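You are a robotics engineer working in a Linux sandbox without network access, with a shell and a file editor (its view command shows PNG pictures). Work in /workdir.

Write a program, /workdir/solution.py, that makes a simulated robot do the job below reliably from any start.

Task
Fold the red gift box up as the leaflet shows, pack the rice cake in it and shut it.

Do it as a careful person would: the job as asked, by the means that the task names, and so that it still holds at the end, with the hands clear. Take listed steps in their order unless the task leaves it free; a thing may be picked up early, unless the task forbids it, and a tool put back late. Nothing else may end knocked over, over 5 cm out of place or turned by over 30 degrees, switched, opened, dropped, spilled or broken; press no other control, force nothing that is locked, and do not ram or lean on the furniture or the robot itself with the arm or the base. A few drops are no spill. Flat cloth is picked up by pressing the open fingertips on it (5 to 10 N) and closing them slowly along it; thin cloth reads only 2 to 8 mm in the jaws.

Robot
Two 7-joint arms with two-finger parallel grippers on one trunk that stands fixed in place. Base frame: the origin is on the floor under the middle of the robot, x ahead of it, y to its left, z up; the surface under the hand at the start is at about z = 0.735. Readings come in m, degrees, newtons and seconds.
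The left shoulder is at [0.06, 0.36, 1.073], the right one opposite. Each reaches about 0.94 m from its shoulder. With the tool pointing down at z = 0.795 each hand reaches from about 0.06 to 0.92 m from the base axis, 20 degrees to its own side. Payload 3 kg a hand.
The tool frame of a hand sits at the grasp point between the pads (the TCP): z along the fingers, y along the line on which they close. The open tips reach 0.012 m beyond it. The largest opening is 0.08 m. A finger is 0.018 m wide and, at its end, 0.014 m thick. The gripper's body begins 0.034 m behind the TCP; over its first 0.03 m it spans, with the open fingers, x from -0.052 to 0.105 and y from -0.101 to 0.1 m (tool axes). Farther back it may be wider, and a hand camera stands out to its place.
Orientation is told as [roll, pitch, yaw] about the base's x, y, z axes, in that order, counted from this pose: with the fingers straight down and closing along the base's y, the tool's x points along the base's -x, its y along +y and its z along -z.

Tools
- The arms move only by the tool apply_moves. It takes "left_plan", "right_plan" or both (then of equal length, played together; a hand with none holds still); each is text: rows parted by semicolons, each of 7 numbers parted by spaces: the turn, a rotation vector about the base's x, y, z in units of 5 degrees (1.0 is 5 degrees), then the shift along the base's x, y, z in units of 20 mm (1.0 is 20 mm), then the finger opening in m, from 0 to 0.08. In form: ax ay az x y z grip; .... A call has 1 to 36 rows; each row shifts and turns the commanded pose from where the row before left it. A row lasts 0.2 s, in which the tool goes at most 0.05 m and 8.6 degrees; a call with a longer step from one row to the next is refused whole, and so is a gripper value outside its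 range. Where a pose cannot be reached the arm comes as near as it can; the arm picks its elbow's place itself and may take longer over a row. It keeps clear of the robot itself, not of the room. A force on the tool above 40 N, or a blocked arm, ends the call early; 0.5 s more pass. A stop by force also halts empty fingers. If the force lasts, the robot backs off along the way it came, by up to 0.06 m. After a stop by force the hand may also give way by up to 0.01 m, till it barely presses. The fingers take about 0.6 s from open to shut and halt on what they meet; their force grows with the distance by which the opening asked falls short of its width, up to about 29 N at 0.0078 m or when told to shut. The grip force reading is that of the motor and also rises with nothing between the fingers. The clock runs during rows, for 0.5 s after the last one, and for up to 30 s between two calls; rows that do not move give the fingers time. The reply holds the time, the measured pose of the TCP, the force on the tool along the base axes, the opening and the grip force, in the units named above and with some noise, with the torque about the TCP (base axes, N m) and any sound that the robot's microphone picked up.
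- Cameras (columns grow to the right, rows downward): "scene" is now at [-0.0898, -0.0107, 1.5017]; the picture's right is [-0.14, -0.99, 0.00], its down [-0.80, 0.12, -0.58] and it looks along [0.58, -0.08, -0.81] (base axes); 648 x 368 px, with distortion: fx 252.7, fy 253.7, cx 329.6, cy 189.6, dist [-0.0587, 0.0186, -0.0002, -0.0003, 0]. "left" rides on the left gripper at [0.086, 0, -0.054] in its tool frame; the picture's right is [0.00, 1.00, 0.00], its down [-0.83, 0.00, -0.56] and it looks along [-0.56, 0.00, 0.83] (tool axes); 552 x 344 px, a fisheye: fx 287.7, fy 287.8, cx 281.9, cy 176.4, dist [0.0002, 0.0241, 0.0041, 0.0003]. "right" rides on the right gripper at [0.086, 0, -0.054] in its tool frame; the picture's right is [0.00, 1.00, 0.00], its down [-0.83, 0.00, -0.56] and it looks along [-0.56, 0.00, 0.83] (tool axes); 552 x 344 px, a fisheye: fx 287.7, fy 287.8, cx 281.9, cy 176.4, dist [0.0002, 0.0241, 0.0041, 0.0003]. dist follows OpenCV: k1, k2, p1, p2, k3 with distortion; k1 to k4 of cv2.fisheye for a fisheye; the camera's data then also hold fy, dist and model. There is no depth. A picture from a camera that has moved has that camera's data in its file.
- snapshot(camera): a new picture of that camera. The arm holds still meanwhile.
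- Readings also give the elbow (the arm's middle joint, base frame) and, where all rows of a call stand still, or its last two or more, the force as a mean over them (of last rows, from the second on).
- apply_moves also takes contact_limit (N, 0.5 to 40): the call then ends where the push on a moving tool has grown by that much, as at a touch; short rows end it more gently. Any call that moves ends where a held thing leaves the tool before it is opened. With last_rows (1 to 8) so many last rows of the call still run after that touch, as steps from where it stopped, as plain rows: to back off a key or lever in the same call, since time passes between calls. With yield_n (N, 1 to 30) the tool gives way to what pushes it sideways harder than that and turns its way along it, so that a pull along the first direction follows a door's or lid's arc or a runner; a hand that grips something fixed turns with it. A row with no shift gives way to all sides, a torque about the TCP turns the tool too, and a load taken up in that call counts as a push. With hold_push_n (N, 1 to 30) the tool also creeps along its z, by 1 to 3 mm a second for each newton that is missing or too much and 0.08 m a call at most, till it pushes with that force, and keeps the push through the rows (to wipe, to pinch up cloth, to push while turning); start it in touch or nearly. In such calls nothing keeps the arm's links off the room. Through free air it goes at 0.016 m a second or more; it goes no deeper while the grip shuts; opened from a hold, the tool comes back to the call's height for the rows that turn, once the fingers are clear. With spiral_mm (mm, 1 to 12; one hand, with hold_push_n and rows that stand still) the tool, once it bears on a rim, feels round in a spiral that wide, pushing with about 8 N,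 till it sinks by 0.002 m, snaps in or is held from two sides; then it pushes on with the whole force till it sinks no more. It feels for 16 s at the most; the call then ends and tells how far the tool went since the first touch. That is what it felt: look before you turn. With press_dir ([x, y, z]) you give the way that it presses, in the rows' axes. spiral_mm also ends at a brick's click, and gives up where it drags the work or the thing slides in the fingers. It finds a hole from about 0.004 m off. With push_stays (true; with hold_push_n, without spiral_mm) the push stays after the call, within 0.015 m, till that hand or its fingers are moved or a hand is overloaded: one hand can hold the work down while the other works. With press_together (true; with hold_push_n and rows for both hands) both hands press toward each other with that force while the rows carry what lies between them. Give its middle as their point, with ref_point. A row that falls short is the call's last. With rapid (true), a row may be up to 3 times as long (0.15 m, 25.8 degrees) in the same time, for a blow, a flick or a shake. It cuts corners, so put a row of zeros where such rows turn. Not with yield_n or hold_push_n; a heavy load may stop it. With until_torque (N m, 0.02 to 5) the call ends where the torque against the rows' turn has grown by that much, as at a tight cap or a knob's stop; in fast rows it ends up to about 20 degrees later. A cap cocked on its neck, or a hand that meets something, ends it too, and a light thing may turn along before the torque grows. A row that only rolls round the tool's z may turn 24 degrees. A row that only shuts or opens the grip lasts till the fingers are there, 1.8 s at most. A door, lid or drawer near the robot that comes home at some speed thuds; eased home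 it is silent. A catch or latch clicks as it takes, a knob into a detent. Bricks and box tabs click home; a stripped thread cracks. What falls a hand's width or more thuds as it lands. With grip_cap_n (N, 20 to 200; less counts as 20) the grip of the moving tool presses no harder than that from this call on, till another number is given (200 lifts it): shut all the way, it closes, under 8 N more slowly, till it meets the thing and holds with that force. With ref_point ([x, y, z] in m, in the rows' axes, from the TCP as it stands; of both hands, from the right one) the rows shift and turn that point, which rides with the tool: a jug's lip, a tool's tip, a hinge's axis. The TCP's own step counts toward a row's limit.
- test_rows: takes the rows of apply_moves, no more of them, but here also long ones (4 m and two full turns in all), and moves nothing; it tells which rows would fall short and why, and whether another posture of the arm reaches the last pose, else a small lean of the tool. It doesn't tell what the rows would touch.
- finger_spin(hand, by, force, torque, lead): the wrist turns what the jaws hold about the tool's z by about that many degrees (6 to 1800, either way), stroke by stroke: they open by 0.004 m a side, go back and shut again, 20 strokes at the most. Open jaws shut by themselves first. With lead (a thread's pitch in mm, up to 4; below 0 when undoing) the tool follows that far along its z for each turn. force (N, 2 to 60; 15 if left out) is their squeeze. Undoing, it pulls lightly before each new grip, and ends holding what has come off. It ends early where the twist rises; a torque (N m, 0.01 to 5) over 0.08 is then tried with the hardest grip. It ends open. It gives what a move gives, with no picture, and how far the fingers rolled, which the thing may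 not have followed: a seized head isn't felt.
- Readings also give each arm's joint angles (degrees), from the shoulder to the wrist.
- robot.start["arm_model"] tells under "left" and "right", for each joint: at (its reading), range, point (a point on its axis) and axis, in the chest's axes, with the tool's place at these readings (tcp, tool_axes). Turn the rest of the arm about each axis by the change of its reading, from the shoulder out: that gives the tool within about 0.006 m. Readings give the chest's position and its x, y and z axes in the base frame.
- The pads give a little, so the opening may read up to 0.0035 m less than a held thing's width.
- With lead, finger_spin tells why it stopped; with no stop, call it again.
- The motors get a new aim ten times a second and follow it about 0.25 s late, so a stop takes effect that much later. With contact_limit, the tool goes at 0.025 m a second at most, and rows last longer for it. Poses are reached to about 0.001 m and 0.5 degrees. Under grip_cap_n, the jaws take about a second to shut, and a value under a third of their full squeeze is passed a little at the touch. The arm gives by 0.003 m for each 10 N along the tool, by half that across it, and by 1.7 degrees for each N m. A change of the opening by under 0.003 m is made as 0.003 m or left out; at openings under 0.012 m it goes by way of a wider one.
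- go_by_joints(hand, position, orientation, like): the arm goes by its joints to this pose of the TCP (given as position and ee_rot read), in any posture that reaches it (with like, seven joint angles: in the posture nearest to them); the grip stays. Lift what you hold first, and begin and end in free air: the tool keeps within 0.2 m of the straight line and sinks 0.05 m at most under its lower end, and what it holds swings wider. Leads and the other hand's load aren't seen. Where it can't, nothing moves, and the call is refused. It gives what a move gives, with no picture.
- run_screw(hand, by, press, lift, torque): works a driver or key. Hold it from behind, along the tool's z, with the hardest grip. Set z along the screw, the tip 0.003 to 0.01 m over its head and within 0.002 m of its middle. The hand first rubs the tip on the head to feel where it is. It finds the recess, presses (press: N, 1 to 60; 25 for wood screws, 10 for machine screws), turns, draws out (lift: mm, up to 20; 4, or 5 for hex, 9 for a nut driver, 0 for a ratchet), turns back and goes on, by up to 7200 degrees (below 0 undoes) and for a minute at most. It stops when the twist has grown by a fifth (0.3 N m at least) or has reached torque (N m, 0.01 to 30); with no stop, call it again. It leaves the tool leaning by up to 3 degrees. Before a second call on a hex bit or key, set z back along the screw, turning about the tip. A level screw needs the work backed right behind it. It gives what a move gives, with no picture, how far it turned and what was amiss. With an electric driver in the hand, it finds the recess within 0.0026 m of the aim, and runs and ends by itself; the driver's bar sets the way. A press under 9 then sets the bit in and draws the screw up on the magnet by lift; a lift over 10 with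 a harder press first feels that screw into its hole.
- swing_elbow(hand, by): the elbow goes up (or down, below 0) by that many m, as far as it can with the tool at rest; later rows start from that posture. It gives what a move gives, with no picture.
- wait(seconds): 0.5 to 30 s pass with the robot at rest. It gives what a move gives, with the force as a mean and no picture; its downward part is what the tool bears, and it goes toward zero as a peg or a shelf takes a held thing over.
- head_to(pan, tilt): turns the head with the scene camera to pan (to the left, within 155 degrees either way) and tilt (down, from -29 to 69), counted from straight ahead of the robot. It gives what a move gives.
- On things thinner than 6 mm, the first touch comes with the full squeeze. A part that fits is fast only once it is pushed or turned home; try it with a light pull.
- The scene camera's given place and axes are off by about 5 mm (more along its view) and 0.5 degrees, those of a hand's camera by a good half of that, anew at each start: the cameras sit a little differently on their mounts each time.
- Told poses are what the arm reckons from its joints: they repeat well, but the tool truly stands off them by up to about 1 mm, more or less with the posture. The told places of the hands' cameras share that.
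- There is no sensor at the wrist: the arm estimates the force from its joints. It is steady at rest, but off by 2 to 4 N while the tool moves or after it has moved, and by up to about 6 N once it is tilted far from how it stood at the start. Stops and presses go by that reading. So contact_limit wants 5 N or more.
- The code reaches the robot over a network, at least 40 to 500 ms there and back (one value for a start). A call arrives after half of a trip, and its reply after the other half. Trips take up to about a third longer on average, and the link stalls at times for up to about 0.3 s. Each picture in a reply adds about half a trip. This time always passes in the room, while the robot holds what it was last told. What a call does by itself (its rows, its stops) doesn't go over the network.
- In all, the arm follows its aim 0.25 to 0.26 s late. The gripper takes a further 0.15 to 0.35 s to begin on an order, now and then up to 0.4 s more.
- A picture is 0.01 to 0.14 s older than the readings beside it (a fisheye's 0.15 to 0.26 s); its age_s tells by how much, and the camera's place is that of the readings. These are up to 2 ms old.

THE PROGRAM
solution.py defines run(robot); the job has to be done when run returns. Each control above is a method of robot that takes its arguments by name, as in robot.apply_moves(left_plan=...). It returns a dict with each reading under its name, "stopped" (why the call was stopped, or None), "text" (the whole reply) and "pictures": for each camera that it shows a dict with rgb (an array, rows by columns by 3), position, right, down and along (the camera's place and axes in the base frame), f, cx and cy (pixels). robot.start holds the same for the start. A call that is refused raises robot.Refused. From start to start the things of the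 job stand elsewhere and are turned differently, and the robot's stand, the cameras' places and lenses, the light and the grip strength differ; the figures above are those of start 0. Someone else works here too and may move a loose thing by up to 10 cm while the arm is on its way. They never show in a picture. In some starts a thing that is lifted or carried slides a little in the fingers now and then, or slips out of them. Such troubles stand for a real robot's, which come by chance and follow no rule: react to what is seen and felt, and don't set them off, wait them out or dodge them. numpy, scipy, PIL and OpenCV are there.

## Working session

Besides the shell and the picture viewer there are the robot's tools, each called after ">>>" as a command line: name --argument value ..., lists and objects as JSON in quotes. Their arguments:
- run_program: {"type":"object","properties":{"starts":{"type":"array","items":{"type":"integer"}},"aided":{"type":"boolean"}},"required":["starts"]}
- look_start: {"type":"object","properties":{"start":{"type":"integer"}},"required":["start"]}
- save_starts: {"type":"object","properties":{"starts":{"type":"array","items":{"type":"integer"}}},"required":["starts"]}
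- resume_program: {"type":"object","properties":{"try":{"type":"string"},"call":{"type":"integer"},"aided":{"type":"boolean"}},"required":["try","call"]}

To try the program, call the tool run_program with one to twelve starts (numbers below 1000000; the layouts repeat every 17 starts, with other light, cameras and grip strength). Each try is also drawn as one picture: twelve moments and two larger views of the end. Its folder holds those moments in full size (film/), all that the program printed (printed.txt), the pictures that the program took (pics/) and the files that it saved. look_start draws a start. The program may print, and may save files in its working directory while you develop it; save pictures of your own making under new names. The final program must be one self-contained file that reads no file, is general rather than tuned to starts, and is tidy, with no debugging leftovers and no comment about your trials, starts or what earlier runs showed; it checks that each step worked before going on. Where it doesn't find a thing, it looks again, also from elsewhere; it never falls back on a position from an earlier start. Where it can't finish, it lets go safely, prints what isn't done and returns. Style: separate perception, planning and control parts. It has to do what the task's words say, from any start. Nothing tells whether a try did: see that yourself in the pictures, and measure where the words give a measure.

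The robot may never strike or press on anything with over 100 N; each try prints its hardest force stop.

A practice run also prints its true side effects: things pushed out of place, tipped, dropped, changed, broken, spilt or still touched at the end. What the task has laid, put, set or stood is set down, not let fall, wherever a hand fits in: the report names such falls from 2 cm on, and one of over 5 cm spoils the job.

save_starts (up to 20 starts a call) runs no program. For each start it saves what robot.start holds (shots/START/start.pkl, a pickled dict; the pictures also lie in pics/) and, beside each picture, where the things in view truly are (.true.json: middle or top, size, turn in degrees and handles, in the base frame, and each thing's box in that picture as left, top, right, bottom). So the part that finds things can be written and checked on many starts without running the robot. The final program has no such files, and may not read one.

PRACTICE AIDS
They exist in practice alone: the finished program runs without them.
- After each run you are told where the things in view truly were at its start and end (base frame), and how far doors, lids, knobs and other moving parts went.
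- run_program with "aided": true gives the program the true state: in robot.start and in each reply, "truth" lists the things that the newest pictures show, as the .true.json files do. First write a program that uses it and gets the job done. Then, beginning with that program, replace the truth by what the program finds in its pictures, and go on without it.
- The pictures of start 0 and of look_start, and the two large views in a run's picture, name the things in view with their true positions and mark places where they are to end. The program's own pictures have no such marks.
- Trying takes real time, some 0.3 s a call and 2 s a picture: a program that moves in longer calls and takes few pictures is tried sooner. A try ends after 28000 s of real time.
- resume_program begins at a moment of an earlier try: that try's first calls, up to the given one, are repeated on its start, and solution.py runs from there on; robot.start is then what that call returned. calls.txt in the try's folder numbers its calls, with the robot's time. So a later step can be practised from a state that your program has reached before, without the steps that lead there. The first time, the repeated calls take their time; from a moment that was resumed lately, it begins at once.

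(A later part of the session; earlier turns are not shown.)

```bash
cd /workdir; cat src/c_plan.py
```

```text
# ---------------------------------------------------------------------------------------------
# Planning
# ---------------------------------------------------------------------------------------------

FRONT, BACK = (-HALF_WIDTH, CARD / 2), (HALF_WIDTH, CARD / 2)  # (u, z) of the two long creases


def attitude(yaw=0.0, back=0.0, side=0.0):
    """Tool axes. At yaw 0 the jaws close along v with the camera in front; the wrist leans to +u by back, to +v by side."""
    return turn("y", back) @ turn("x", -side) @ turn("z", yaw) @ FINGERS_DOWN


def put(spot, point, axes, gap):
    """The pose that brings a spot of the tool to a point."""
    return Pose(np.asarray(point, float) - axes @ np.asarray(spot, float), axes, gap)


def pad(finger, point, axes, gap):
    """The end of the pad of the finger on the tool's +y (1) or -y (-1) side is at the point."""
    return put((0, finger * gap / 2, TIP), point, axes, gap)


def tips(point, axes, gap):
    """The fingertips stand on the point, with their lowest corner at its height."""
    corners = np.array([(x, y, z) for x, z in ((-9, 8.5), (-5.5, TIP), (5.5, TIP), (9, 8.5))
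                        for y in (-gap / 2 - 13, gap / 2 + 13)])
    pose = put((0, 0, TIP), point, axes, gap)
    return shifted(pose, z=point[2] - (corners @ axes[2] + pose.point[2]).min())


def shifted(pose, u=0.0, v=0.0, z=0.0):
    return pose._replace(point=pose.point + (u, v, z))


def drawn_back(pose, distance):
    return pose._replace(point=pose.point - distance * pose.axes[:, 2])


def at_height(pose, z):
    return shifted(pose, z=z - pose.point[2])


def about(crease, radius, elevation, v):
    """A point at that radius from a long crease; elevation counts from +u."""
    c, s = cos_sin(elevation)
    return np.array([crease[0] + radius * c, v, crease[1] + radius * s])


def mirror(pose):
    flip = np.diag([1.0, -1.0, 1.0])
    return Pose(flip @ pose.point, flip @ pose.axes @ flip, pose.gap)


def both(step, way, rows=1):
    """The right hand goes the way, and the left one its mirror image."""
    return beat(step, rows, right=way, left=[mirror(pose) for pose in way])


HAND_ROOM = np.array([(25, 355), (47, 225), (82, 170)])  # corners (u, v) of the room that the left hand needs beside the box


def cake_clearance(workplace, cake):
    """How far the cake lies from the left hand's room, and from where the hand that takes it would meet the box."""
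    hull, middle = workplace.from_base(cake_hull(cake))[:, None, :2], workplace.from_base(cake.centre)[:2]
    return min((hull - HAND_ROOM).max(2).min(), np.linalg.norm(np.maximum(np.abs(middle - (57, 0)) - (108, 100), 0)) - 115)


def choose_workplace(board, cake=None):
    """The place that the arms reach best of those where the box stands on the board, away from the leaflet and from the cake."""
    def fits(place):
        floor = board.from_base(place.to_base([(u, v, 0) for u, v in PANELS["floor"].outline]))
        return ((np.abs(floor[:, :2]) < BOARD_HALF - 15).all() and board.from_base(place.origin)[0] <= -115
                and (cake is None or cake_clearance(place, cake) >= 10))

    def strain(place):
        x, y, _ = place.origin
        return np.hypot(2.5 * (x - 455), y + 160 - 1.5 * max(x - 470, 0))
    places = [GROUND.moved(x, y, yaw=-2) for x in range(410, 541, 5) for y in range(-260, -39, 5) if x <= 490 or y >= -90]
    return min(filter(fits, places), key=strain, default=None)


def choose_cake_place(board, workplace):
    """On the table along the left edge of the board, no farther off than it takes."""
    cakes = [Cake(board.to_base((u, BOARD_HALF[1] + 65, CAKE_SIZE[2] / 2 - BOARD)), board.yaw, 0) for u in range(-60, 151, 10)]
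    return max(cakes, key=lambda cake: min(cake_clearance(workplace, cake), 25))


def draw_back(now, hands):
    return [beat(BRISK, **{hand: shifted(drawn_back(now[hand], 30), z=30) for hand in hands})]


def survey(view):
    """Both hands look down on the blank: first from the front, then from the sides."""
    pose = (tips((20, -150, 240), attitude(back=15), 76), tips((50, -175, 200), attitude(90), 76))[view]
    return [both(FAST, [pose])._replace(free=True)]


WING_EDGE, FLAP_EDGE = (200, 110), (57, 185)


def slide_forward(distance, left, right):
    """Each hand pushes the far edge of the lid wing or of the side flap on its side."""
    def pusher(edge, pushed, z):
        return tips((edge[0] - pushed, -edge[1], z), attitude(90, back=-12), 4)

    def pushers(pushed, z):
        return dict(left=mirror(pusher(left, pushed, z)), right=pusher(right, pushed, z))
    return [fly(**pushers(-8, 60)), beat(BRISK, **pushers(-8, 8)), beat(SLOW, **pushers(-8, -0.6)), beat(7, **pushers(distance, -0.6)),
            beat(BRISK, **pushers(distance - 4, 20)), both(FAST, [tips((40, -165, 150), attitude(90), 76)])]


def swung(pose, pivot, axis, angle):
    """The pose after a turn about a line through the pivot."""
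    swing = turn(axis, angle)
    return Pose(swing @ (pose.point - pivot) + pivot, swing @ pose.axes, pose.gap)


def wall_grip(angle, v, gap=0, reach=40):
    """Jaws astride the front wall, which stands at that angle from flat."""
    return Pose(about(FRONT, reach, 180 - angle, v), attitude(-90, back=angle - 90), gap)


def front_scoop(u, z, back=-26, side=0):
    return pad(-1, (u, 18, z), attitude(-90, back, side), 24)


def floor_holder(u, z):
    return tips((u, -95, z), attitude(back=30), 76)


def scoop_arc(crease, radius, end):
    start = [front_scoop(-104, -3), front_scoop(-100, 0, -28), front_scoop(-97, 5, -32)]
    arc = [front_scoop(*about(crease, radius, 180 - a, 0)[::2], -32, np.interp(a, (25, 90), (0, 18))) for a in steps(600 / radius, end)]
    return start, arc


def touch_blank(now, u):
    return [fly(right=[at_height(now["right"], max(now["right"].point[2], 36)), floor_holder(u, 26)]),
            beat(BRISK, right=floor_holder(u, 11)), beat(SLOW, right=floor_holder(u, -1))]


def bear_down(now, hand, depth):
    return [beat(SLOW, **{hand: shifted(now[hand], z=-depth)})]


def scoop_front_edge(now, start):
    return [fly(left=[at_height(now["left"], max(now["left"].point[2], 56)), front_scoop(-112, 40)]), beat(BRISK, left=front_scoop(-112, 6)),
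            beat(SLOW, left=[front_scoop(-112, -3), *start])]


def ease_back_crease(now):
    """With the back wall held down, lifting the front edge off the board's step leaves the lid standing clear of the board."""
    start, arc = scoop_arc(BACK, 142, 52)
    down = [shifted(pose, u=-3) for pose in arc[::-1]] + [front_scoop(-110, -3)]
    return [*scoop_front_edge(now, start), beat(BRISK, left=arc), beat(BRISK, left=down)]


def leave_front_edge():
    return [beat(BRISK, left=[front_scoop(-130, -2), front_scoop(-130, 50)])]


def fold_front_wall(now):
    start, arc = scoop_arc(FRONT, 50, 132)
    return [*scoop_front_edge(now, start), beat(FOLD, left=arc), beat(rows=2), beat(BRISK, left=arc[::-1][:7] + [front_scoop(-90, 66, -32, 10)])]


def hold_side_flap():
    def holder(z):
        return tips((-4, 166, z), attitude(-90, side=24), 46)
    return [fly(left=[shifted(holder(90), u=-60, v=-30), holder(40)]), beat(BRISK, left=holder(11)), beat(3, left=holder(-1))]


def fold_back_wall(now, wall, v, gap):
    """The fingers get under the far edge of the lid and bring it over."""
    def pusher(radius, elevation):
        return put((9, 0, TIP), about(BACK, radius, elevation, v), attitude(back=18), gap)
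    under, above = max(wall - 3, 5), pusher(208, wall + 11)
    arc = [pusher(196, under)] + [pusher(182, a) for a in steps(under + 11, 140)]
    return [fly(right=[shifted(now["right"], z=35), shifted(above, u=-90, v=-60, z=40), shifted(above, z=25)]),
            beat(BRISK, right=pusher(208, under)),
            beat(FOLD, right=arc[:2]), beat(30, right=arc[2:]), beat(rows=2),
            beat(right=arc[::-1][:6] + [pusher(228, 72)])]


def take_front_wall(now, angle):
    grip = wall_grip(angle, 70, 30, reach=32)
    return [fly(left=[at_height(now["left"], 100), drawn_back(grip, 70)], right=tips((60, -220, 200), attitude(), 76)),
            beat(BRISK, left=grip), beat(left=grip._replace(gap=0))]


def ear_point(end, wall, fold, along, up):
    """A point of the right ear of the front (-1) or back (1) wall: along from its hinge, up from the wall's foot."""
    (cw, sw), (cf, sf) = cos_sin(wall), cos_sin(fold)
    return np.array([end * (HALF_WIDTH + up * cw - along * sf * sw), -95 - along * cf, CARD / 2 + up * sw + along * sf * cw])


def fold_ear(end, wall):
    """The pad of the outer finger meets the free edge of the front (-1) or back (1) ear aslant and sweeps it round."""
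    slant = 45 if end > 0 else 35
    axes = attitude(end * slant, back=-10 if end > 0 else 0, side=-6)

    def pusher(fold):
        along, up = np.interp(fold, (45, 90), (40, 32)), np.interp(fold, (45, 90), (30, 24))
        return pad(-1, ear_point(end, wall, fold, along, up) - (0, 0, 9), axes, 40)
    c, s = cos_sin(slant)
    start = shifted(pusher(0), u=end * 12 * s, v=-12 * c)
    arc = [pusher(fold) for fold in steps(0, 130 if end > 0 else 122, 15)]
    return [fly(right=at_height(start, 95)), beat(BRISK, right=start), beat(FOLD, right=arc), beat(),
            beat(BRISK, right=arc[::-1][:5] + [shifted(arc[3], u=end * 4, v=-4)]), beat(right=at_height(arc[3], 95))]


def carry(now, u, v, yaw):
    """The free hand goes along, which keeps it out of the way and the box in its sight."""
    return [beat(BRISK, **{hand: shifted(swung(now[hand], np.zeros(3), "z", yaw), u, v) for hand in HANDS})]


def beside(radius, elevation, inward=0.0, z=CARD / 2):
    """A point at that radius from a line along the right side; elevation counts from outward."""
    c, s = cos_sin(elevation)
    return np.array([0, -HALF_LENGTH + inward - radius * c, z + radius * s])


def raise_side(now, pivot, tilt):
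    """The left hand tips the box about a line at v = pivot, so that the right one gets a pad under the side flap and folds it up."""
    def scoop(point):
        return pad(-1, point, attitude(side=-27), 44)
    tipped = swung(now["left"], np.array([0, pivot, 0]), "x", -tilt)
    arc = [scoop(beside(np.interp(a, (20, 90), (112, 100)), a)) for a in steps(16, 106)]
    return [fly(right=[at_height(now["right"], 100), scoop((0, -240, 70))]), beat(BRISK, left=tipped, right=scoop((0, -238, 12))),
            beat(FOLD, right=scoop((0, -217, 14))), beat(FOLD, left=now["left"], right=arc[0]), beat(BRISK, right=arc), beat(),
            beat(BRISK, right=arc[::-1][:5] + [scoop(beside(135, 45))])]


def let_go_front(now):
    opened = now["left"]._replace(gap=30)
    return [beat(left=opened), beat(left=[drawn_back(opened, 50), tips((-20, 230, 170), attitude(-45), 40)])]


def lid_grip(wall, lid, gap, low=False):
    """The left jaws astride the left edge of the lid; they reach past the wing at its upper end."""
    along, v, lean = (62, 85, 45) if low else (70, 80, 50)
    return Pose(on_lid(wall, lid, along, 0, v), attitude(90, back=90 - lid, side=lean), gap)


def take_lid(now, wall, lid, low=False):
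    grip = lid_grip(wall, lid, 46, low)
    return [fly(left=[at_height(now["left"], 190), drawn_back(grip, 70)]), beat(BRISK, left=grip), beat(left=grip._replace(gap=0))]


def set_gap(now, hand, gap):
    return [beat(**{hand: now[hand]._replace(gap=gap)})]


def retake_lid(wall, lid, low):
    return [beat(FOLD, left=lid_grip(wall, lid, 30, low)), beat(left=lid_grip(wall, lid, 0, low))]


def swing_lid(now, angle):
    return [beat(FOLD, left=[swung(now["left"], about(BACK, 0, 0, 0), "y", -a) for a in steps(0, angle)[1:]])]


def let_go_lid(now):
    opened = now["left"]._replace(gap=40)
    return [beat(left=opened), beat(left=drawn_back(opened, 70))]


def palm(u, v, z, lean=10, back=-23):
    """The inner edge of the right palm, where it meets the back of the rear finger, is at the point."""
    return put((-20, -25, -34), (u, v, z), attitude(90, back=back, side=-lean), 0)


def bar_side(now):
    """The palm lays the side flap over while the fingers right the front wall; the wall top then locks both ears.

    The hand leans toward the robot until it is down, or the wall's edge would jam on the finger's sloping back.
    """
    rise = [palm(-88, v, z, 14, 0) for v, z in ((-230, 58), (-204, 58), (-184, 76), (-160, 88), (-125, 88))]
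    return [fly(right=[at_height(now["right"], 130), at_height(rise[0], 80)]), beat(BRISK, right=rise), beat(BRISK, right=palm(-98, -100, 86)),
            beat(FOLD, right=palm(-98, -77, 86)), beat(FOLD, right=palm(-44, -75, 89)), beat(FOLD, right=palm(-42, -72, 69, 5)),
            beat(SLOW, right=[palm(-37, -70, 65, 2, -10), palm(-35, -68, 62, 0, 0), palm(-35, -64, 55, 0, 0)]), beat()]


def lift_bar(now):
    return [beat(FOLD, right=shifted(now["right"], u=-12, z=3)), beat(BRISK, right=[palm(-64, -90, 100, 8, 0), palm(-75, -170, 130, 8, 0)])]


ROLL_U = -15


def side_jaws(inward, z, side, gap):
    return put((0, 0, TIP), beside(0, 0, inward, z) + (ROLL_U, 0, 0), attitude(side=side), gap)


def roll_side(pinned):
    """The back of the inner finger rolls the flap over the ears, until the jaws stand astride the double wall.

    A flap that the ears pin down is first lifted with the jaws shut, so that the outer finger clears the board.
    """
    def pusher(point, lean=15, gap=64):
        return put((0, gap / 2 + 13, TIP), point + (ROLL_U, 0, 0), attitude(side=-lean), gap)
    if pinned:
        rise = [pusher(beside(np.interp(a, (20, 55), (114, 103)), a), np.interp(a, (30, 70), (30, 15)), 0) for a in steps(7, 70, 9)]
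        lift = [beat(FOLD, right=rise[:3]), beat(BRISK, right=rise[3:]), beat(right=pusher(beside(104, 74)), rows=3)]
    else:
        rise = [pusher(beside(104, a)) for a in steps(30, 74)]
        lift = [beat(BRISK, right=rise)]
    over = [pusher(beside(np.interp(a, (90, 180), (44, 50)), a, 3.4, 62)) for a in steps(100, 180, 20)]
    return [fly(right=[at_height(shifted(rise[0], v=-34), 150), shifted(rise[0], v=-24)]), *lift, beat(BRISK, right=pusher(beside(104, 88))),
            beat(FOLD, right=over), beat(right=side_jaws(15, 47, -13, 48), rows=3),
            beat(FOLD, right=[side_jaws(17, 38, -10, 48), side_jaws(14, 22, 0, 48)])]


DOUBLE_WALL = 9.3


def seat_side():
    return [beat(FOLD, right=side_jaws(5, 22, 0, 24), rows=3)]


def squeeze_side(gap, z=22):
    """The jaws swing the inner wall up against the ears, which brings its tab over the slot."""
    return [beat(SLOW, right=side_jaws(4, z, 0, 15)), beat(right=side_jaws(4, z, 0, gap)), beat(rows=2)]


def press_side(gap, z):
    """The palm comes down on the wall top."""
    return [beat(2, right=side_jaws(4, z, 0, gap)), beat(rows=2)]


def clamp_side(now):
    grip = side_jaws(4, 26, 0, 32)
    return [fly(right=[tips((-10, -220, 150), attitude(40, side=-25), 32), shifted(drawn_back(grip, 80), u=-15, v=-50), drawn_back(grip, 60)]), beat(BRISK, right=grip), beat(right=grip._replace(gap=0))]


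def leave_side(now):
    opened = now["right"]._replace(gap=24)
    return [beat(right=opened), beat(BRISK, right=drawn_back(opened, 50)), beat(right=[shifted(drawn_back(opened, 80), v=-60), PARKED])]


def on_lid(wall, lid, along, depth, v):
    """A point along the lid from its hinge and at a depth in front of its inner face; lid counts from +u."""
    c, s = cos_sin(lid)
    return about(BACK, WALL, wall, v) + (along * c - depth * s, 0, along * s + depth * c)


PARKED = tips((0, -240, 170), attitude(70, side=-25), 40)


def park(now):
    return [beat(right=[at_height(now["right"], max(now["right"].point[2], 150)), PARKED])]


def push_lid_back(now, wall):
    def pusher(lid, depth=0):
        return put((-9, 0, TIP), on_lid(wall, lid, 116, depth, -60), attitude(), 0)
    arc = [pusher(lid) for lid in steps(wall, -12)]
    start = pusher(wall, 24)
    return [fly(right=[at_height(now["right"], 230), at_height(start, 230)]), beat(BRISK, right=start), beat(BRISK, right=arc), beat(),
            beat(BRISK, right=[pusher(lid) for lid in steps(0, 60)] + [pusher(60, 30)]), beat(right=[shifted(pusher(60, 30), v=-130), PARKED])]


def set_lid(now, wall, lid, stages):
    """The left hand, which holds the lid, takes the back wall and the lid through the stages, each a pair of angles."""
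    def moved(to_wall, to_lid):
        pose = swung(now["left"], on_lid(wall, lid, 0, 0, 0), "y", lid - to_lid)
        return shifted(pose, *(on_lid(to_wall, lid, 0, 0, 0) - on_lid(wall, lid, 0, 0, 0)))
    stages = np.array([(wall, lid), *stages])
    return [beat(FOLD, left=[moved(*angles) for angles in np.linspace(a, b, 6)[1:]]) for a, b in zip(stages, stages[1:])]


CAKE_GAP = 34.2  # asking for this gap gives a grip that holds the cake without denting it


def cake_frame(cake):
    """At the middle of the cake with v along it, whichever way round suits the left wrist."""
    return Frame(cake.centre, (cake.yaw + 165) % 180 - 75)


def cake_jaws(z, gap):
    return Pose(np.array([0.0, 0.0, z]), attitude(-90), gap)


def over_cake(now, z):
    return [fly(left=[at_height(now["left"], max(now["left"].point[2], z)), cake_jaws(z, 72)])]


def astride_cake():
    return [beat(SLOW + 1, left=cake_jaws(CAKE_GRIP_HEIGHT, 72))]


def lift_cake():
    return [beat(left=cake_jaws(CAKE_GRIP_HEIGHT, CAKE_GAP)), beat(rows=3), beat(FOLD, left=cake_jaws(26, CAKE_GAP))]


def set_cake_down(now):
    return [beat(30, left=[at_height(now["left"], 70), cake_jaws(70, CAKE_GAP)]), beat(FOLD, left=cake_jaws(CAKE_GRIP_HEIGHT + 2, CAKE_GAP)),
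            beat(left=cake_jaws(CAKE_GRIP_HEIGHT + 2, 60)), beat(BRISK, left=cake_jaws(110, 60))]


CAKE_LOW = Pose(np.array([7, 0, 45.0]), attitude(-90, back=-14), CAKE_GAP)


def bring_cake(now):
    """The cake is turned beside the box, clear of the folded wing, and the hand leans toward the robot to clear the lid."""
    over = shifted(CAKE_LOW, u=-10, z=85)
    return [beat(BRISK, left=at_height(now["left"], 130)), beat(30, left=[shifted(over, v=np.clip(now["left"].point[1], 220, 300)), over])]


def lay_cake(v):
    """The hand goes down at v as far as the fingers fit between the walls."""
    low = shifted(CAKE_LOW, v=v)
    opened = low._replace(gap=48)
    return [beat(BRISK, left=[shifted(low, u=-10, z=85), shifted(low, z=40)]), beat(FOLD, left=low), beat(left=opened),
            beat(BRISK, left=shifted(opened, u=-10, z=90))]


def fold_wing(now, wall, lid):
    """The rear finger, reaching in from the side, sweeps the right wing round."""
    def pusher(depth, v):
        return put((-7, -30, TIP), on_lid(wall, lid, 54, depth, v), attitude(90, back=90 - lid, side=-52), 60)
    start = pusher(-25, -124)
    arc = [pusher(*spot) for spot in ((-3, -124), (18, -118), (32, -105), (38, -88), (35, -72), (30, -58))]
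    clear = drawn_back(now["right"], 60)
    return [fly(right=[clear, tips((clear.point[0], -170, 170), attitude(45, side=-25), 60), drawn_back(start, 50)]), beat(BRISK, right=start), beat(FOLD, right=arc), beat(),
            beat(BRISK, right=[arc[4], arc[3], pusher(36, -125)]), beat(right=drawn_back(pusher(36, -125), 50))]


def on_tuck(wall, lid, fold, radius, v):
    """A point on the outside of the tuck flap."""
    c, s = cos_sin(fold)
    return on_lid(wall, lid, LID + radius * c + CARD / 2 * s, radius * s - CARD / 2 * c, v)


def fold_tuck(wall, lid):
    """The front finger sweeps the tuck flap over; the other one stays behind the lid."""
    def pusher(fold):
        behind = np.interp(lid + fold, (150, 190), (13, 0))
        return put((0, -38 - behind, TIP), on_tuck(wall, lid, fold, 38, 30), attitude(-90), 76)
    arc = [pusher(fold) for fold in steps(0, 130, 15)]
    start = shifted(arc[0], u=14)
    return [fly(left=[shifted(start, v=150, z=50), shifted(start, z=50)]), beat(BRISK, left=start), beat(FOLD, left=arc), beat(),
            beat(BRISK, left=[pusher(100), pusher(70), shifted(pusher(70), z=25)])]


def take_side_wall(now):
    grip = Pose(np.array([-25, 95, 54.0]), attitude(back=-32), 28)
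    return [fly(left=[shifted(now["left"], u=-40, v=110), drawn_back(grip, 110), drawn_back(grip, 50)]), beat(BRISK, left=grip), beat(left=grip._replace(gap=0))]


def wing_jaws(wall, lid, outward=0.0):
    """The right hand is astride the lid's right edge: the outer fingertip presses the wing in, the inner one lies on the lid."""
    axes = turn("y", 0.45 * (90 - lid)) @ turn("z", -45) @ attitude(back=45)
    return pad(-1, on_lid(wall, lid, 58, 22, -84 - outward), axes, 35)


def take_wings(wall, lid):
    near = wing_jaws(wall, lid, 22)
    return [both(FAST, [drawn_back(near, 50)])._replace(free=True), both(BRISK, [near]), both(SLOW, [wing_jaws(wall, lid)])]


def wings_in(wall, start, end):
    return [both(SLOW + 2, [wing_jaws(wall, lid) for lid in steps(start, end, 8)[1:]])]


def crease_lid(wall):
    """The outer fingers pass outside the walls while the inner ones push the lid on, so that it stays down far enough to keep the wings in."""
    def jaws(lid, outward):
        pose = wing_jaws(wall, 147, outward)
        return shifted(pose, *(on_lid(wall, lid, 62, 0, 0) - on_lid(wall, 147, 62, 0, 0)))
    return [both(SLOW + 2, [jaws(147, 20), jaws(158, 26), jaws(166, 26)]), both(FOLD, [jaws(lid, 26) for lid in (150, 135, 120)]),
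            both(FAST, [drawn_back(jaws(115, 30), 50)])]


def hold_wall_top():
    def holder(z):
        return put((5.5, 0, TIP), (-8, 102.5, z), attitude(-90, side=22), 40)
    return [fly(left=shifted(holder(100), v=25)), beat(BRISK, left=holder(68)), beat(3, left=holder(54.5))]


RIDGE_GAP, RIDGE_LEAN = 31, 28


def ridge_jaws(wall, lid, fold, lean, gap, radius=38):
    """The right hand is astride the ridge between lid and tuck flap, with its front pad's end on the flap."""
    return pad(1, on_tuck(wall, lid, fold, radius, 5), attitude(90, back=-lean, side=-15), gap)


def take_ridge(wall, lid, fold):
    """The front finger comes down on the tuck flap and folds it under the lid, which stays up until the flap's edge has passed the front wall."""
    start = ridge_jaws(wall, lid, fold, RIDGE_LEAN, 56, 40)
    arc = [ridge_jaws(wall, *angles, RIDGE_LEAN, 56, 40) for angles in ((lid, 80), (134, 95), (138, 110), (143, 122))]
    return [fly(right=drawn_back(start, 50)), beat(BRISK, right=drawn_back(start, 8)), beat(SLOW, right=[start, *arc])]


def lower_lid(wall):
    return [beat(SLOW, 2, right=ridge_jaws(wall, 146, 123, RIDGE_LEAN, 44)), beat(SLOW, 2, right=ridge_jaws(wall, 148, 124, RIDGE_LEAN, RIDGE_GAP)),
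            beat(SLOW, right=ridge_jaws(wall, 153, 124, RIDGE_LEAN, RIDGE_GAP))]


def tuck_in(wall):
    """The front finger stays over the front wall and guides the flap in, while the hand rocks back and its rear finger pushes the lid down."""
    def jaws(lid, fold, lean):
        radius = (RIDGE_GAP * cos_sin(180 - lid + lean)[1] - CARD / 2) / cos_sin(fold)[1]
        return ridge_jaws(wall, lid, fold, lean, RIDGE_GAP, radius)
    return [beat(SLOW, right=[jaws(*stage) for stage in ((158, 116, 24), (163, 106, 15), (168, 99, 6), (174, 94, -4))])]


def lid_presser(z):
    return tips((-22, 5, z), attitude(90, side=-15), RIDGE_GAP)


def reach_over_lid():
    return [fly(right=lid_presser(130)), beat(FOLD, right=lid_presser(80))]


def press_lid():
    """Without leaving the lid, the fingertips slide to its front edge and press it home."""
    return [beat(2, right=lid_presser(64)), beat(2, right=lid_presser(59)), beat(rows=2), beat(SLOW, right=lid_presser(68)), beat(BRISK, right=lid_presser(110))]
```

```bash
cd /workdir; cat src/b_perception.py
```

```text
# ---------------------------------------------------------------------------------------------
# Perception
# ---------------------------------------------------------------------------------------------

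TABLE_TOP, BOARD = 735.0, 9.0  # the table's height, the board's thickness
CARD = 2.8
EDGE_WORTH = 30
HALF_WIDTH, HALF_LENGTH, WALL, LID = 46.5, 98.3, 59.0, 89.8
CAKE_SIZE = np.array([142.0, 43.0, 41.0])
CAKE_GRIP_HEIGHT = 6  # the jaws take the cake this far above its middle

Panel = namedtuple("Panel", "parent pivot axis outline")
Box = namedtuple("Box", "frame angles")
Cake = namedtuple("Cake", "centre yaw pitch")


def blank_panels():
    """The flat blank, parents first. Each outline's last and first corners bound its crease; a positive angle folds it up."""
    def across(half):
        return half + [(u, -v) for u, v in half[::-1]]
    panels = {
        "floor": Panel(None, None, None, across([(-HALF_WIDTH, HALF_LENGTH), (HALF_WIDTH, HALF_LENGTH)])),
        "front wall": Panel("floor", (-HALF_WIDTH, 0), (0, 1), across([(-HALF_WIDTH, 95), (-105, 95), (-105, 10), (-95.5, 5)])),
        "back wall": Panel("floor", (HALF_WIDTH, 0), (0, -1), across([(HALF_WIDTH, 95), (105.3, 95)])),
        "lid": Panel("back wall", (105.3, 0), (0, -1), across([(105.3, 87), (195.1, 87)])),
        "tuck flap": Panel("lid", (195.1, 0), (0, -1), across([(195.1, 82), (225, 82), (234, 80), (241, 75), (245.3, 67), (246.4, 59)])),
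    }
    ear = [(49.5, 95), (49.5, 132), (52.5, 136), (86.5, 136), (102.2, 111), (102.2, 95)]
    for hand, side in zip(HANDS, (1, -1)):
        for name, parent, outline in (
                ("front ear", "front wall", [(-u, v) for u, v in ear]),
                ("back ear", "back wall", ear),
                ("lid wing", "lid", [(108, 87), (110, 99), (116, 110), (125, 120), (135.5, 129), (148, 135.5), (170, 135.5), (187.3, 87)]),
                ("outer wall", "floor", [(46.4, HALF_LENGTH), (47.6, 157.4), (-47.6, 157.4), (-46.4, HALF_LENGTH)]),
                ("wall top", f"{hand} outer wall", [(43.2, 157.4), (43.2, 164.2), (-43.2, 164.2), (-43.2, 157.4)]),
                ("inner wall", f"{hand} wall top", [(43, 164.2), (40.5, 221.5), (-40.5, 221.5), (-43, 164.2)])):
            panels[f"{hand} {name}"] = Panel(parent, (0, side * outline[0][1]), (side, 0), [(u, side * v) for u, v in outline])
    return panels


PANELS = blank_panels()
CREASES = list(PANELS)[1:]
FLAT = dict.fromkeys(CREASES, 0.0)


class Rim:
    """Points along the outlines of all panels of the flat blank."""

    def __init__(self):
        rows = []
        for owner, panel in enumerate(PANELS.values()):
            corners = np.array(panel.outline, float)
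            for a, b in zip(corners, np.roll(corners, -1, 0)):
                along = (b - a) / np.linalg.norm(b - a)
                outward = np.array([along[1], -along[0]]) * np.sign(cv2.contourArea(corners.astype(np.float32), True))
                for index, point in enumerate(np.linspace(a, b, int(np.linalg.norm(b - a) / 6) + 2, endpoint=False)):
                    beyond = tuple(point + 0.5 * outward)
                    joined = [max(owner, number) for number, other in enumerate(PANELS.values())
                              if cv2.pointPolygonTest(np.float32(other.outline), beyond, False) >= 0]
                    rows.append((*point, 0, *along, 0, *outward, 0, owner, max(joined, default=0), index > 0))
        rows = np.array(rows)
        self.points, self.along, self.outward = rows[:, 0:3], rows[:, 3:6], rows[:, 6:9]
        self.owner, self.joint, self.straight = rows[:, 9].astype(int), rows[:, 10].astype(int), rows[:, 11] > 0
        self.cut, self.edge = self.joint == 0, np.cumsum(~self.straight)
        self.splits = np.flatnonzero(np.diff(self.owner)) + 1
        lines = {"floor": set()}
        for name in CREASES:
            lines[name] = lines[PANELS[name].parent] | {name}
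        self.moved_by = np.array([[crease in line for crease in CREASES] for line in lines.values()])[self.owner]


RIM = Rim()


class Shape:
    """The panels of a box where they stand in the base frame."""

    def __init__(self, box):
        placed = {"floor": (box.frame.axes, box.frame.to_base((0, 0, CARD / 2)))}
        self.creases = []
        for name in CREASES:
            panel = PANELS[name]
            (axes, origin), pivot, axis = placed[panel.parent], np.array([*panel.pivot, 0.0]), np.array([*panel.axis, 0.0])
            folded = axes @ cv2.Rodrigues(axis * np.radians(box.angles[name]))[0]
            placed[name] = folded, origin + axes @ pivot - folded @ pivot
            self.creases.append((origin + axes @ pivot, axes @ axis))
        self.axes, self.origins = (np.array(part) for part in zip(*placed.values()))
        self.normals = self.axes[RIM.owner, :, 2]
        self.middle = self.turned(RIM.points) + self.origins[RIM.owner]
        mitres = np.tan(np.radians([0, *(min(box.angles[name], 100) for name in CREASES)]) / 2)[RIM.joint, None]
        self.inward = (self.normals - mitres * self.turned(RIM.outward)) * CARD / 2

    def turned(self, vectors):
        return np.einsum("nij,nj->ni", self.axes[RIM.owner], vectors)

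    def faces(self, place):
        """The rim points on those sides of the card that face a camera."""
        return self.middle + self.inward * np.sign(((place - self.middle) * self.normals).sum(1, keepdims=True))

    def hidden(self, place, points, owners):
        """Which points lie behind another panel."""
        hidden = np.zeros(len(points), bool)
        for index, (panel, axes, origin) in enumerate(zip(PANELS.values(), self.axes, self.origins)):
            eye, ends = (place - origin) @ axes, (points - origin) @ axes
            behind = np.flatnonzero((ends[:, 2] * np.sign(eye[2]) < 0) & (owners != index))
            spots = eye[:2] + (ends[behind, :2] - eye[:2]) * (eye[2] / (eye[2] - ends[behind, 2:]))
            corners = cv2.convexHull(np.float32(panel.outline))[:, 0]
            sides, offsets = np.roll(corners, -1, 0) - corners, spots[:, None] - corners
            hidden[behind] |= (sides[:, 0] * offsets[..., 1] > sides[:, 1] * offsets[..., 0]).all(1)
        return hidden


def closed(layer, size):
    """The layer with its narrow gaps filled."""
    return cv2.morphologyEx(np.uint8(layer), cv2.MORPH_CLOSE, cv2.getStructuringElement(cv2.MORPH_ELLIPSE, (size, size))).view(bool)


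class View:
    """A picture, sorted into colours, with its camera. The mount is that camera's error: a shift and a turn in its own axes."""

    def __init__(self, picture, mount):
        self.picture, self.mount = picture, mount
        self.told = np.array([picture[axis] for axis in ("right", "down", "along")])
        r, g, b = cv2.split(cv2.GaussianBlur(np.float32(picture["rgb"]), (0, 0), 0.6))
        self.tone = g - 0.47 * r
        self.red = (self.tone < 0) & (r > 14)
        self.green = (g > 0.92 * r) & (b < 0.74 * g) & (g > 14)
        self.wood = (self.tone > 0) & (b < 0.8 * g) & (r > 14) & ~self.green
        self.pale = self.wood & (g > 0.68 * r)
        self.leaf = closed(self.green, 9)  # with the strings round it
        self.card = closed(self.red, 7)  # with the gold print on it
        self.ground = self.wood & ~self.card

    @property
    def place(self):
        return np.array(self.picture["position"]) * 1000 + self.mount[:3] @ self.told

    def project(self, points):
        picture, k = self.picture, self.picture["dist"]
        x, y, z = np.moveaxis((points - self.place) @ self.told.T @ cv2.Rodrigues(self.mount[3:])[0], -1, 0)
        if picture.get("model") == "fisheye":
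            radius = np.hypot(x, y) + 1e-9
            angle = np.arctan2(radius, z)
            scale = angle * np.polyval([*k[3::-1], 1], angle ** 2) / radius
            x, y = x * scale, y * scale
        else:
            x, y = x / np.maximum(z, 1), y / np.maximum(z, 1)
            square = x * x + y * y
            scale = np.polyval([k[4], k[1], k[0], 1], square) + 2 * k[2] * y + 2 * k[3] * x
            x, y = x * scale + k[3] * square, y * scale + k[2] * square
        return np.clip(np.stack([picture["f"] * x + picture["cx"], picture["fy"] * y + picture["cy"]], -1), -3000, 3000).astype(np.float32)

    def read(self, layer, points):
        """A layer of the picture at a grid of points; zero outside it."""
        return cv2.remap(np.float32(layer), self.project(points), None, cv2.INTER_LINEAR)

    @property
    def pixel_area(self):
        """Of a pixel a little over the board, in square mm."""
        return (max(self.place[2] - TABLE_TOP - 30, 120) / self.picture["f"]) ** 2

    def mask(self, polygons):
        mask = np.zeros(self.red.shape, np.uint8)
        for polygon in polygons:
            cv2.fillPoly(mask, [np.int32(polygon * 16)], 1, shift=4)
        return mask

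    def within(self, layer, points):
        """The sum of a layer over the convex outline of the points, in square mm."""
        outline = cv2.convexHull(self.project(points))[:, 0]
        low, high = np.int32(outline.min(0)).clip(0), np.int32(outline.max(0) + 2).clip(0)
        patch = layer[low[1]:high[1], low[0]:high[0]]
        if not patch.size:
            return 0.0
        mask = cv2.fillConvexPoly(np.zeros(np.multiply(patch.shape, 4), np.uint8), np.int32((outline - low + 0.375) * 64), 255, shift=4)
        share = cv2.resize(mask, patch.shape[::-1], interpolation=cv2.INTER_AREA) / 255
        return (share * patch).sum() * (np.linalg.norm(points.mean(0) - self.place) / self.picture["f"]) ** 2

    def covered(self, shape):
        return self.mask(np.split(self.project(shape.faces(self.place)), RIM.splits))

    def edges(self, shape, reach):
        """Looks across the card's edges in sight for where red gives way to wood, or to the tan of a cut edge.

        Gives the rim points that were found, their places, the directions across, how far out the edges lie and how surely.
        """
        faces, outward = shape.faces(self.place), shape.turned(RIM.outward)
        distance = np.linalg.norm(faces - self.place, axis=1)
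        rays, pixel = (faces - self.place) / distance[:, None], distance / self.picture["f"]
        across = np.cross(shape.turned(RIM.along), rays)
        slant = np.linalg.norm(across, axis=1)
        across *= (np.sign((across * outward).sum(1)) / (slant + 1e-9))[:, None]
        beyond = faces + across * np.maximum(2.0, 2 * pixel)[:, None]
        bare = self.read(self.covered(shape), beyond[None])[0] < 0.1
        cut_shows = RIM.cut & ((outward * rays).sum(1) * CARD < -1.2 * pixel)
        chosen = np.flatnonzero(RIM.straight & (bare | cut_shows) & (distance > 35) & (slant > 0.3) & (np.abs((shape.normals * rays).sum(1)) > 0.18))
        chosen = chosen[~shape.hidden(self.place, faces[chosen], RIM.owner[chosen])]
        step = np.maximum(0.8 * pixel[chosen], reach / 12)
        offsets = step[:, None] * np.arange(-14, 15)
        lines = faces[chosen, None] + offsets[..., None] * across[chosen, None]
        tone, red, wood = (self.read(layer, lines) if len(chosen) else offsets for layer in (self.tone, self.red, self.wood))
        rise = tone[:, 2:] - tone[:, :-2]
        peaks = (rise[:, 1:-1] >= rise[:, :-2]) & (rise[:, 1:-1] > rise[:, 2:]) & (red[:, :-4] > 0.6) & (wood[:, 4:] > 0.6)
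        nearness = 1 - (offsets[:, 2:-2] / np.maximum(reach, 2.5 * step)[:, None]) ** 2
        merit = np.where(peaks, np.sqrt(np.maximum(rise[:, 1:-1], 0)) * nearness, 0)
        found = np.flatnonzero(merit.max(1) > 0)
        best = merit[found].argmax(1)
        before, peak, after = (rise[found, best + index] for index in range(3))
        offset = offsets[found, best + 2] + step[found] * (after - before) / (4 * peak - 2 * after - 2 * before)
        chosen = chosen[found]
        return chosen, faces[chosen], across[chosen], offset, np.hypot(0.7, 0.5 * pixel[chosen])


def climb(score, start, strides, rounds):
    """Pattern search: each number is moved by its stride for as long as the score rises, then the strides are halved."""
    best = np.array(start, float)
    top = score(best)
    for scale in 0.5 ** np.arange(rounds):
        rising = True
        while rising:
            rising = False
            for move in np.vstack([np.diag(strides), -np.diag(strides)]) * scale:
                while (value := score(best + move)) > top:
                    best, top, rising = best + move, value, True
    return best


def overlap(box, views):
    """For each picture, how much of what the box would cover is red and how much is wood, in square mm."""
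    shape, areas = Shape(box), []
    for view in views:
        covered = view.covered(shape).view(bool)
        areas.append([np.count_nonzero(covered & layer) * view.pixel_area for layer in (view.card, view.ground)])
    return np.transpose(areas)


def silhouette(box, views):
    red, wood = overlap(box, views)
    return (red - wood).sum()


def likeness(box, views):
    """How well the silhouettes and the edges suit the pictures; an edge point that is met counts as a patch of silhouette."""
    shape = Shape(box)
    return silhouette(box, views) + EDGE_WORTH * sum(np.exp(-(view.edges(shape, 4)[3] / 2.5) ** 2).sum() for view in views)


def unexpected(box, guess):
    """What speaks against a box that differs from the one expected, in square mm of silhouette."""
    return (sum(cv2.contourArea(np.float32(PANELS[crease].outline)) * abs(box.angles[crease] - guess.angles[crease]) for crease in CREASES) / 200
            + 20 * np.linalg.norm(box.frame.origin - guess.frame.origin))


def search_creases(box, creases, score):
    for crease in creases:
        box = max((box._replace(angles={**box.angles, crease: angle}) for angle in box.angles[crease] + np.arange(-96, 97, 6) if -70 <= angle <= 135), key=score)
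    return box


def search_place(box, views, span):
    """The place within a span of the expected one that suits the silhouettes best."""
    def score(move):
        return silhouette(box._replace(frame=box.frame.moved(move[0], move[1], yaw=move[2])), views)
    grid = np.arange(-span, span + 1, 30)
    u, v, yaw = climb(score, max(((u, v, 0) for u in grid for v in grid), key=score), (12, 12, 8), 3)
    return box._replace(frame=box.frame.moved(u, v, yaw=yaw))


def fit_box(box, guess, doubts, views, reaches, mounts=()):
    """Moves the box, its creases and the given camera mounts so that its edges lie where the pictures show them.

    The doubts tell how far u, v, yaw and each crease usually are from the guess. Also gives how many edge points agree in the end.
    """
    doubt = np.array([*doubts] + [3, 3, 3, 0.006, 0.006, 0.006] * len(mounts))
    change = np.concatenate([guess.frame.from_base(box.frame.origin)[:2], [box.frame.yaw - guess.frame.yaw],
                             [box.angles[crease] - guess.angles[crease] for crease in CREASES], *mounts])
    for reach in reaches:
        shape, rates, errors, crowds = Shape(box), [], [], []
        pivots, axes = np.array(shape.creases).transpose(1, 0, 2)
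        for view in views:
            chosen, points, across, offset, noise = view.edges(shape, reach)
            spin = np.cross(points - box.frame.origin, across)[:, 2:]
            folds = (np.cross(points[:, None] - pivots, across[:, None]) * axes).sum(2) * RIM.moved_by[chosen]
            camera = -np.hstack([across @ view.told.T, np.cross(points - view.place, across) @ view.told.T])
            columns = [across @ guess.frame.axes[:, :2], np.radians(spin), np.radians(folds)] + [camera * (view.mount is mount) for mount in mounts]
            rates.append(np.hstack(columns) / noise[:, None])
            errors.append(offset / noise)
            crowds.append(np.bincount(RIM.edge[chosen])[RIM.edge[chosen]])
        rates, errors, step = np.vstack(rates), np.concatenate(errors), np.zeros(len(change))
        worth = 1 / (1 + np.concatenate(crowds) / 3)  # the points of one edge err together
        for _ in range(4):
            weighted = rates.T * worth / (1 + ((errors - rates @ step) / (0.55 * reach)) ** 2) ** 2
            trust = 1 / (doubt ** 2 + (change + step) ** 2 / 10)
            step = np.linalg.solve(weighted @ rates + np.diag(trust), weighted @ errors - trust * change)
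        change += step
        box = Box(guess.frame.moved(*change[:2], yaw=change[2]), {crease: guess.angles[crease] + fold for crease, fold in zip(CREASES, change[3:])})
        for mount, error in zip(mounts, change[len(doubts):].reshape(-1, 6)):
            mount[:] = error
    return box, np.count_nonzero(np.abs(errors - rates @ step) < 1.5)


def locate_box(guess, views, changed, before, play):
    """The box at or near its expected place, with the changed creases measured anew; None if the pictures do not bear it out.

    Next to the expected angles, the likeliest are those from before the last step. The place is usually right within the play.
    """
    undone = guess._replace(angles={**guess.angles, **{crease: before[crease] for crease in changed}})
    clear = [view for view in views if np.linalg.norm(Shape(guess).middle - view.place, axis=1).min() > 50]
    doubts = [play, play, play / 2] + [6 if crease in changed else 3 if 8 < abs(guess.angles[crease]) < 80 else 2 for crease in CREASES]

    def merit(measure):
        return lambda box: measure(box, clear) - min(unexpected(box, guess), unexpected(box, undone) + 400)

    def fitted(box):
        return fit_box(box, guess, doubts, views, (10, 6, 4, 2.5))[0]
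    rough = search_creases(guess, changed, merit(silhouette))
    fits = [fitted(guess), fitted(rough)]
    for span in (0, 120):
        moved = search_creases(search_place(rough, clear, span), changed, merit(silhouette))
        fits += [fitted(moved), fitted(moved._replace(angles=undone.angles))]
        box, agreeing = fit_box(search_creases(max(fits, key=merit(likeness)), changed, merit(likeness)), guess, doubts, views, (5, 3.5, 2.5))
        red, wood = overlap(box, clear)
        if agreeing >= 25 and np.median(wood / (red + 500)) < 0.3:
            return box
    return None


def level_grid(frame, us, vs, z):
    return frame.to_base(np.stack(np.meshgrid(us, vs, [z], indexing="ij"), -1)[:, :, 0])


def plan_view(views, layer, frame, us, vs, z):
    """The share of the pictures that show a colour at each point of a level grid."""
    grid = level_grid(frame, us, vs, z)
    return (sum(view.read(getattr(view, layer), grid) for view in views)
            / (sum(view.read(view.red | view.wood | view.green, grid) for view in views) + 0.01))


GROUND = Frame((0, 0, TABLE_TOP + BOARD), 0)
GROUND_GRID = np.arange(100, 1100, 5.0), np.arange(-700, 700, 5.0)


def find_blank(views):
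    """Matches the flat blank's outline, turned every way, with the red on the table."""
    red = plan_view(views, "red", GROUND, *GROUND_GRID, CARD)
    matches = []
    for yaw in range(-90, 91, 5):
        pattern = np.zeros((111, 111), np.float32)
        for panel in PANELS.values():
            cv2.fillPoly(pattern, [np.int32((np.array(panel.outline) @ turn("z", yaw)[:2, :2].T / 5 + 55)[:, ::-1].round())], 1)
        _, match, _, (column, row) = cv2.minMaxLoc(cv2.matchTemplate(red, 2 * pattern - cv2.dilate(pattern, np.ones((9, 9))), cv2.TM_CCORR))
        matches.append((match / pattern.sum(), GROUND_GRID[0][row + 55], GROUND_GRID[1][column + 55], yaw))
    match, x, y, yaw = max(matches)
    return Box(GROUND.moved(x, y, yaw=yaw), FLAT) if match > 0.5 else None


BOARD_HALF = np.array([310.0, 275.0])


def find_board(views, blank):
    """The middle of the pale board on which the blank lies."""
    us, vs = np.arange(-400, 700, 4.0), np.arange(-500, 500, 4.0)
    paleness = 2 * plan_view(views, "pale", blank, us, vs, 0) - plan_view(views, "wood", blank, us, vs, 0)
    grid = np.stack(np.meshgrid(*(np.arange(2 - half, half, 4) for half in BOARD_HALF)))

    def score(place):
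        u, v = np.tensordot(turn("z", place[2])[:2, :2], grid, 1) + place[:2, None, None]
        return cv2.remap(paleness, np.float32(v - vs[0]) / 4, np.float32(u - us[0]) / 4, cv2.INTER_LINEAR).sum()
    u, v, yaw = climb(score, (BOARD_HALF[0] - 125, 0, 0), (16, 16, 4), 4)
    return blank.moved(u, v, yaw=yaw)


CAKE_HULL = np.array([(along, girth * np.cos(angle), girth * np.sin(angle)) for along, girth in ((-1, 0.7), (-0.9, 1), (0.9, 1), (1, 0.7))
                      for angle in np.arange(16) * np.pi / 8]) * CAKE_SIZE / 2


def cake_hull(cake, margin=0):
    return CAKE_HULL * (1 + 2 * margin / CAKE_SIZE) @ (turn("z", cake.yaw) @ turn("y", cake.pitch)).T + cake.centre


def resting_height(board, place, yaw):
    """A cake whose middle is off the board lies on the table, or leans on the board's edge."""
    line = board.from_base(Frame((*place, 0), yaw).to_base([(along, 0, 0) for along in range(-60, 61, 10)]))
    off_board = (np.abs(line[:, :2]) > BOARD_HALF).any(1).mean()
    return TABLE_TOP + CAKE_SIZE[2] / 2 + (BOARD / max(1, 2 * off_board) if off_board < 1 else 0)


def fit_cake(cake, views):
    """The pose nearby whose silhouettes hold the most green and the least else.

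    Also gives by how many square mm the green prevails within them, less the green that is left around them.
    A picture in which something stands before the cake does not count.
    """
    layers = [2 * np.float32(view.leaf) - (view.leaf | view.wood | view.red) for view in views]

    def score(pose):
        hull = cake_hull(Cake(pose[:3], *pose[3:]))
        return sum(max(view.within(layer, hull), 0) for view, layer in zip(views, layers)) - 30 * (pose[2] - cake.centre[2]) ** 2 - 3 * pose[4] ** 2
    pose = climb(score, [*cake.centre, cake.yaw, cake.pitch], (4, 4, 4, 4, 4), 4)
    fitted = Cake(pose[:3], *pose[3:])
    return fitted, score(pose) - sum(view.within(view.leaf, cake_hull(fitted, 20)) - view.within(view.leaf, cake_hull(fitted, 4)) for view in views)


def find_cake(views, board, near, radius):
    """Tries the cake on every patch of green that lies within a radius of a place."""
    frame, offsets = Frame((*near[:2], TABLE_TOP + (BOARD + CAKE_SIZE[2]) / 2), 0), np.arange(-radius - 70, radius + 70, 5.0)
    green = cv2.morphologyEx(np.uint8(plan_view(views, "green", frame, offsets, offsets, 0) > 0.55), cv2.MORPH_CLOSE, np.ones((3, 3)))
    patches, count = ndimage.label(green)
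    fits = [(None, 2500)]
    for cells in (offsets[np.argwhere(patches == label + 1)] for label in range(count)):
        if 60 < len(cells) < 700 and np.linalg.norm(cells.mean(0)) < radius:
            place, along = near[:2] + cells.mean(0), np.linalg.eigh(np.cov(cells.T))[1][:, 1]
            yaw = np.degrees(np.arctan2(along[1], along[0]))
            fits.append(fit_cake(Cake(np.append(place, resting_height(board, place, yaw)), yaw, 0), views))
    return max(fits, key=lambda fit: fit[1])[0]


def follow_cake(views, board, cake):
    """The cake where it was last seen, or else near by."""
    fitted, score = fit_cake(cake, views)
    return fitted if score > 3000 else find_cake(views, board, cake.centre, 200)


def find_held_cake(views, jaws):
    """The cake may have slid along the jaws."""
    return fit_cake(Cake(jaws.point + CAKE_GRIP_HEIGHT * jaws.axes[:, 2], np.degrees(np.arctan2(*jaws.axes[1::-1, 0])), 0), views)[0]


def cake_is_inside(box, views):
    """Whether green shows in the box's mouth, and none on the rim or beside the box."""
    def green(half_u, half_v, z):
        corners = box.frame.to_base([(u, v, height) for u in (-half_u, half_u) for v in (-half_v, half_v) for height in (z, WALL)])
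        return sum(view.within(view.leaf, corners) for view in views)
    inside = green(HALF_WIDTH + 6, HALF_LENGTH + 6, WALL)
    return inside > 1200 and green(HALF_WIDTH + 40, HALF_LENGTH + 40, WALL) < 1.15 * inside


def lid_is_down(box, views):
    """Whether the gold print on the lid shows in the box's mouth."""
    mouth = level_grid(box.frame, np.arange(-38, 20, 2), np.arange(-76, 77, 2), WALL + CARD)
    return np.median([view.read(view.wood, mouth).mean() for view in views]) > 0.22


class Eyes:
    """Takes pictures with all three cameras and keeps the errors of their mounts."""

    def __init__(self, arms):
        self.arms, self.mounts = arms, {camera: np.zeros(6) for camera in ("scene", *HANDS)}

    def views(self):
        return [View(self.arms.call("snapshot", camera=camera)["pictures"][camera], mount) for camera, mount in self.mounts.items()]

    def calibrate(self, blank, views):
        """Fits the flat blank and the mounts together; None if the pictures do not agree on one place."""
        blank, agreeing = fit_box(blank, blank, [8, 8, 3] + [2] * len(CREASES), views, (12, 8, 5, 3, 2.5, 2.5), list(self.mounts.values()))
        red, wood = overlap(blank, views)
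        if agreeing >= 600 and (wood <= 0.15 * red).all():
            return blank._replace(angles=FLAT)
        for mount in self.mounts.values():
            mount[:] = 0
        return None
```

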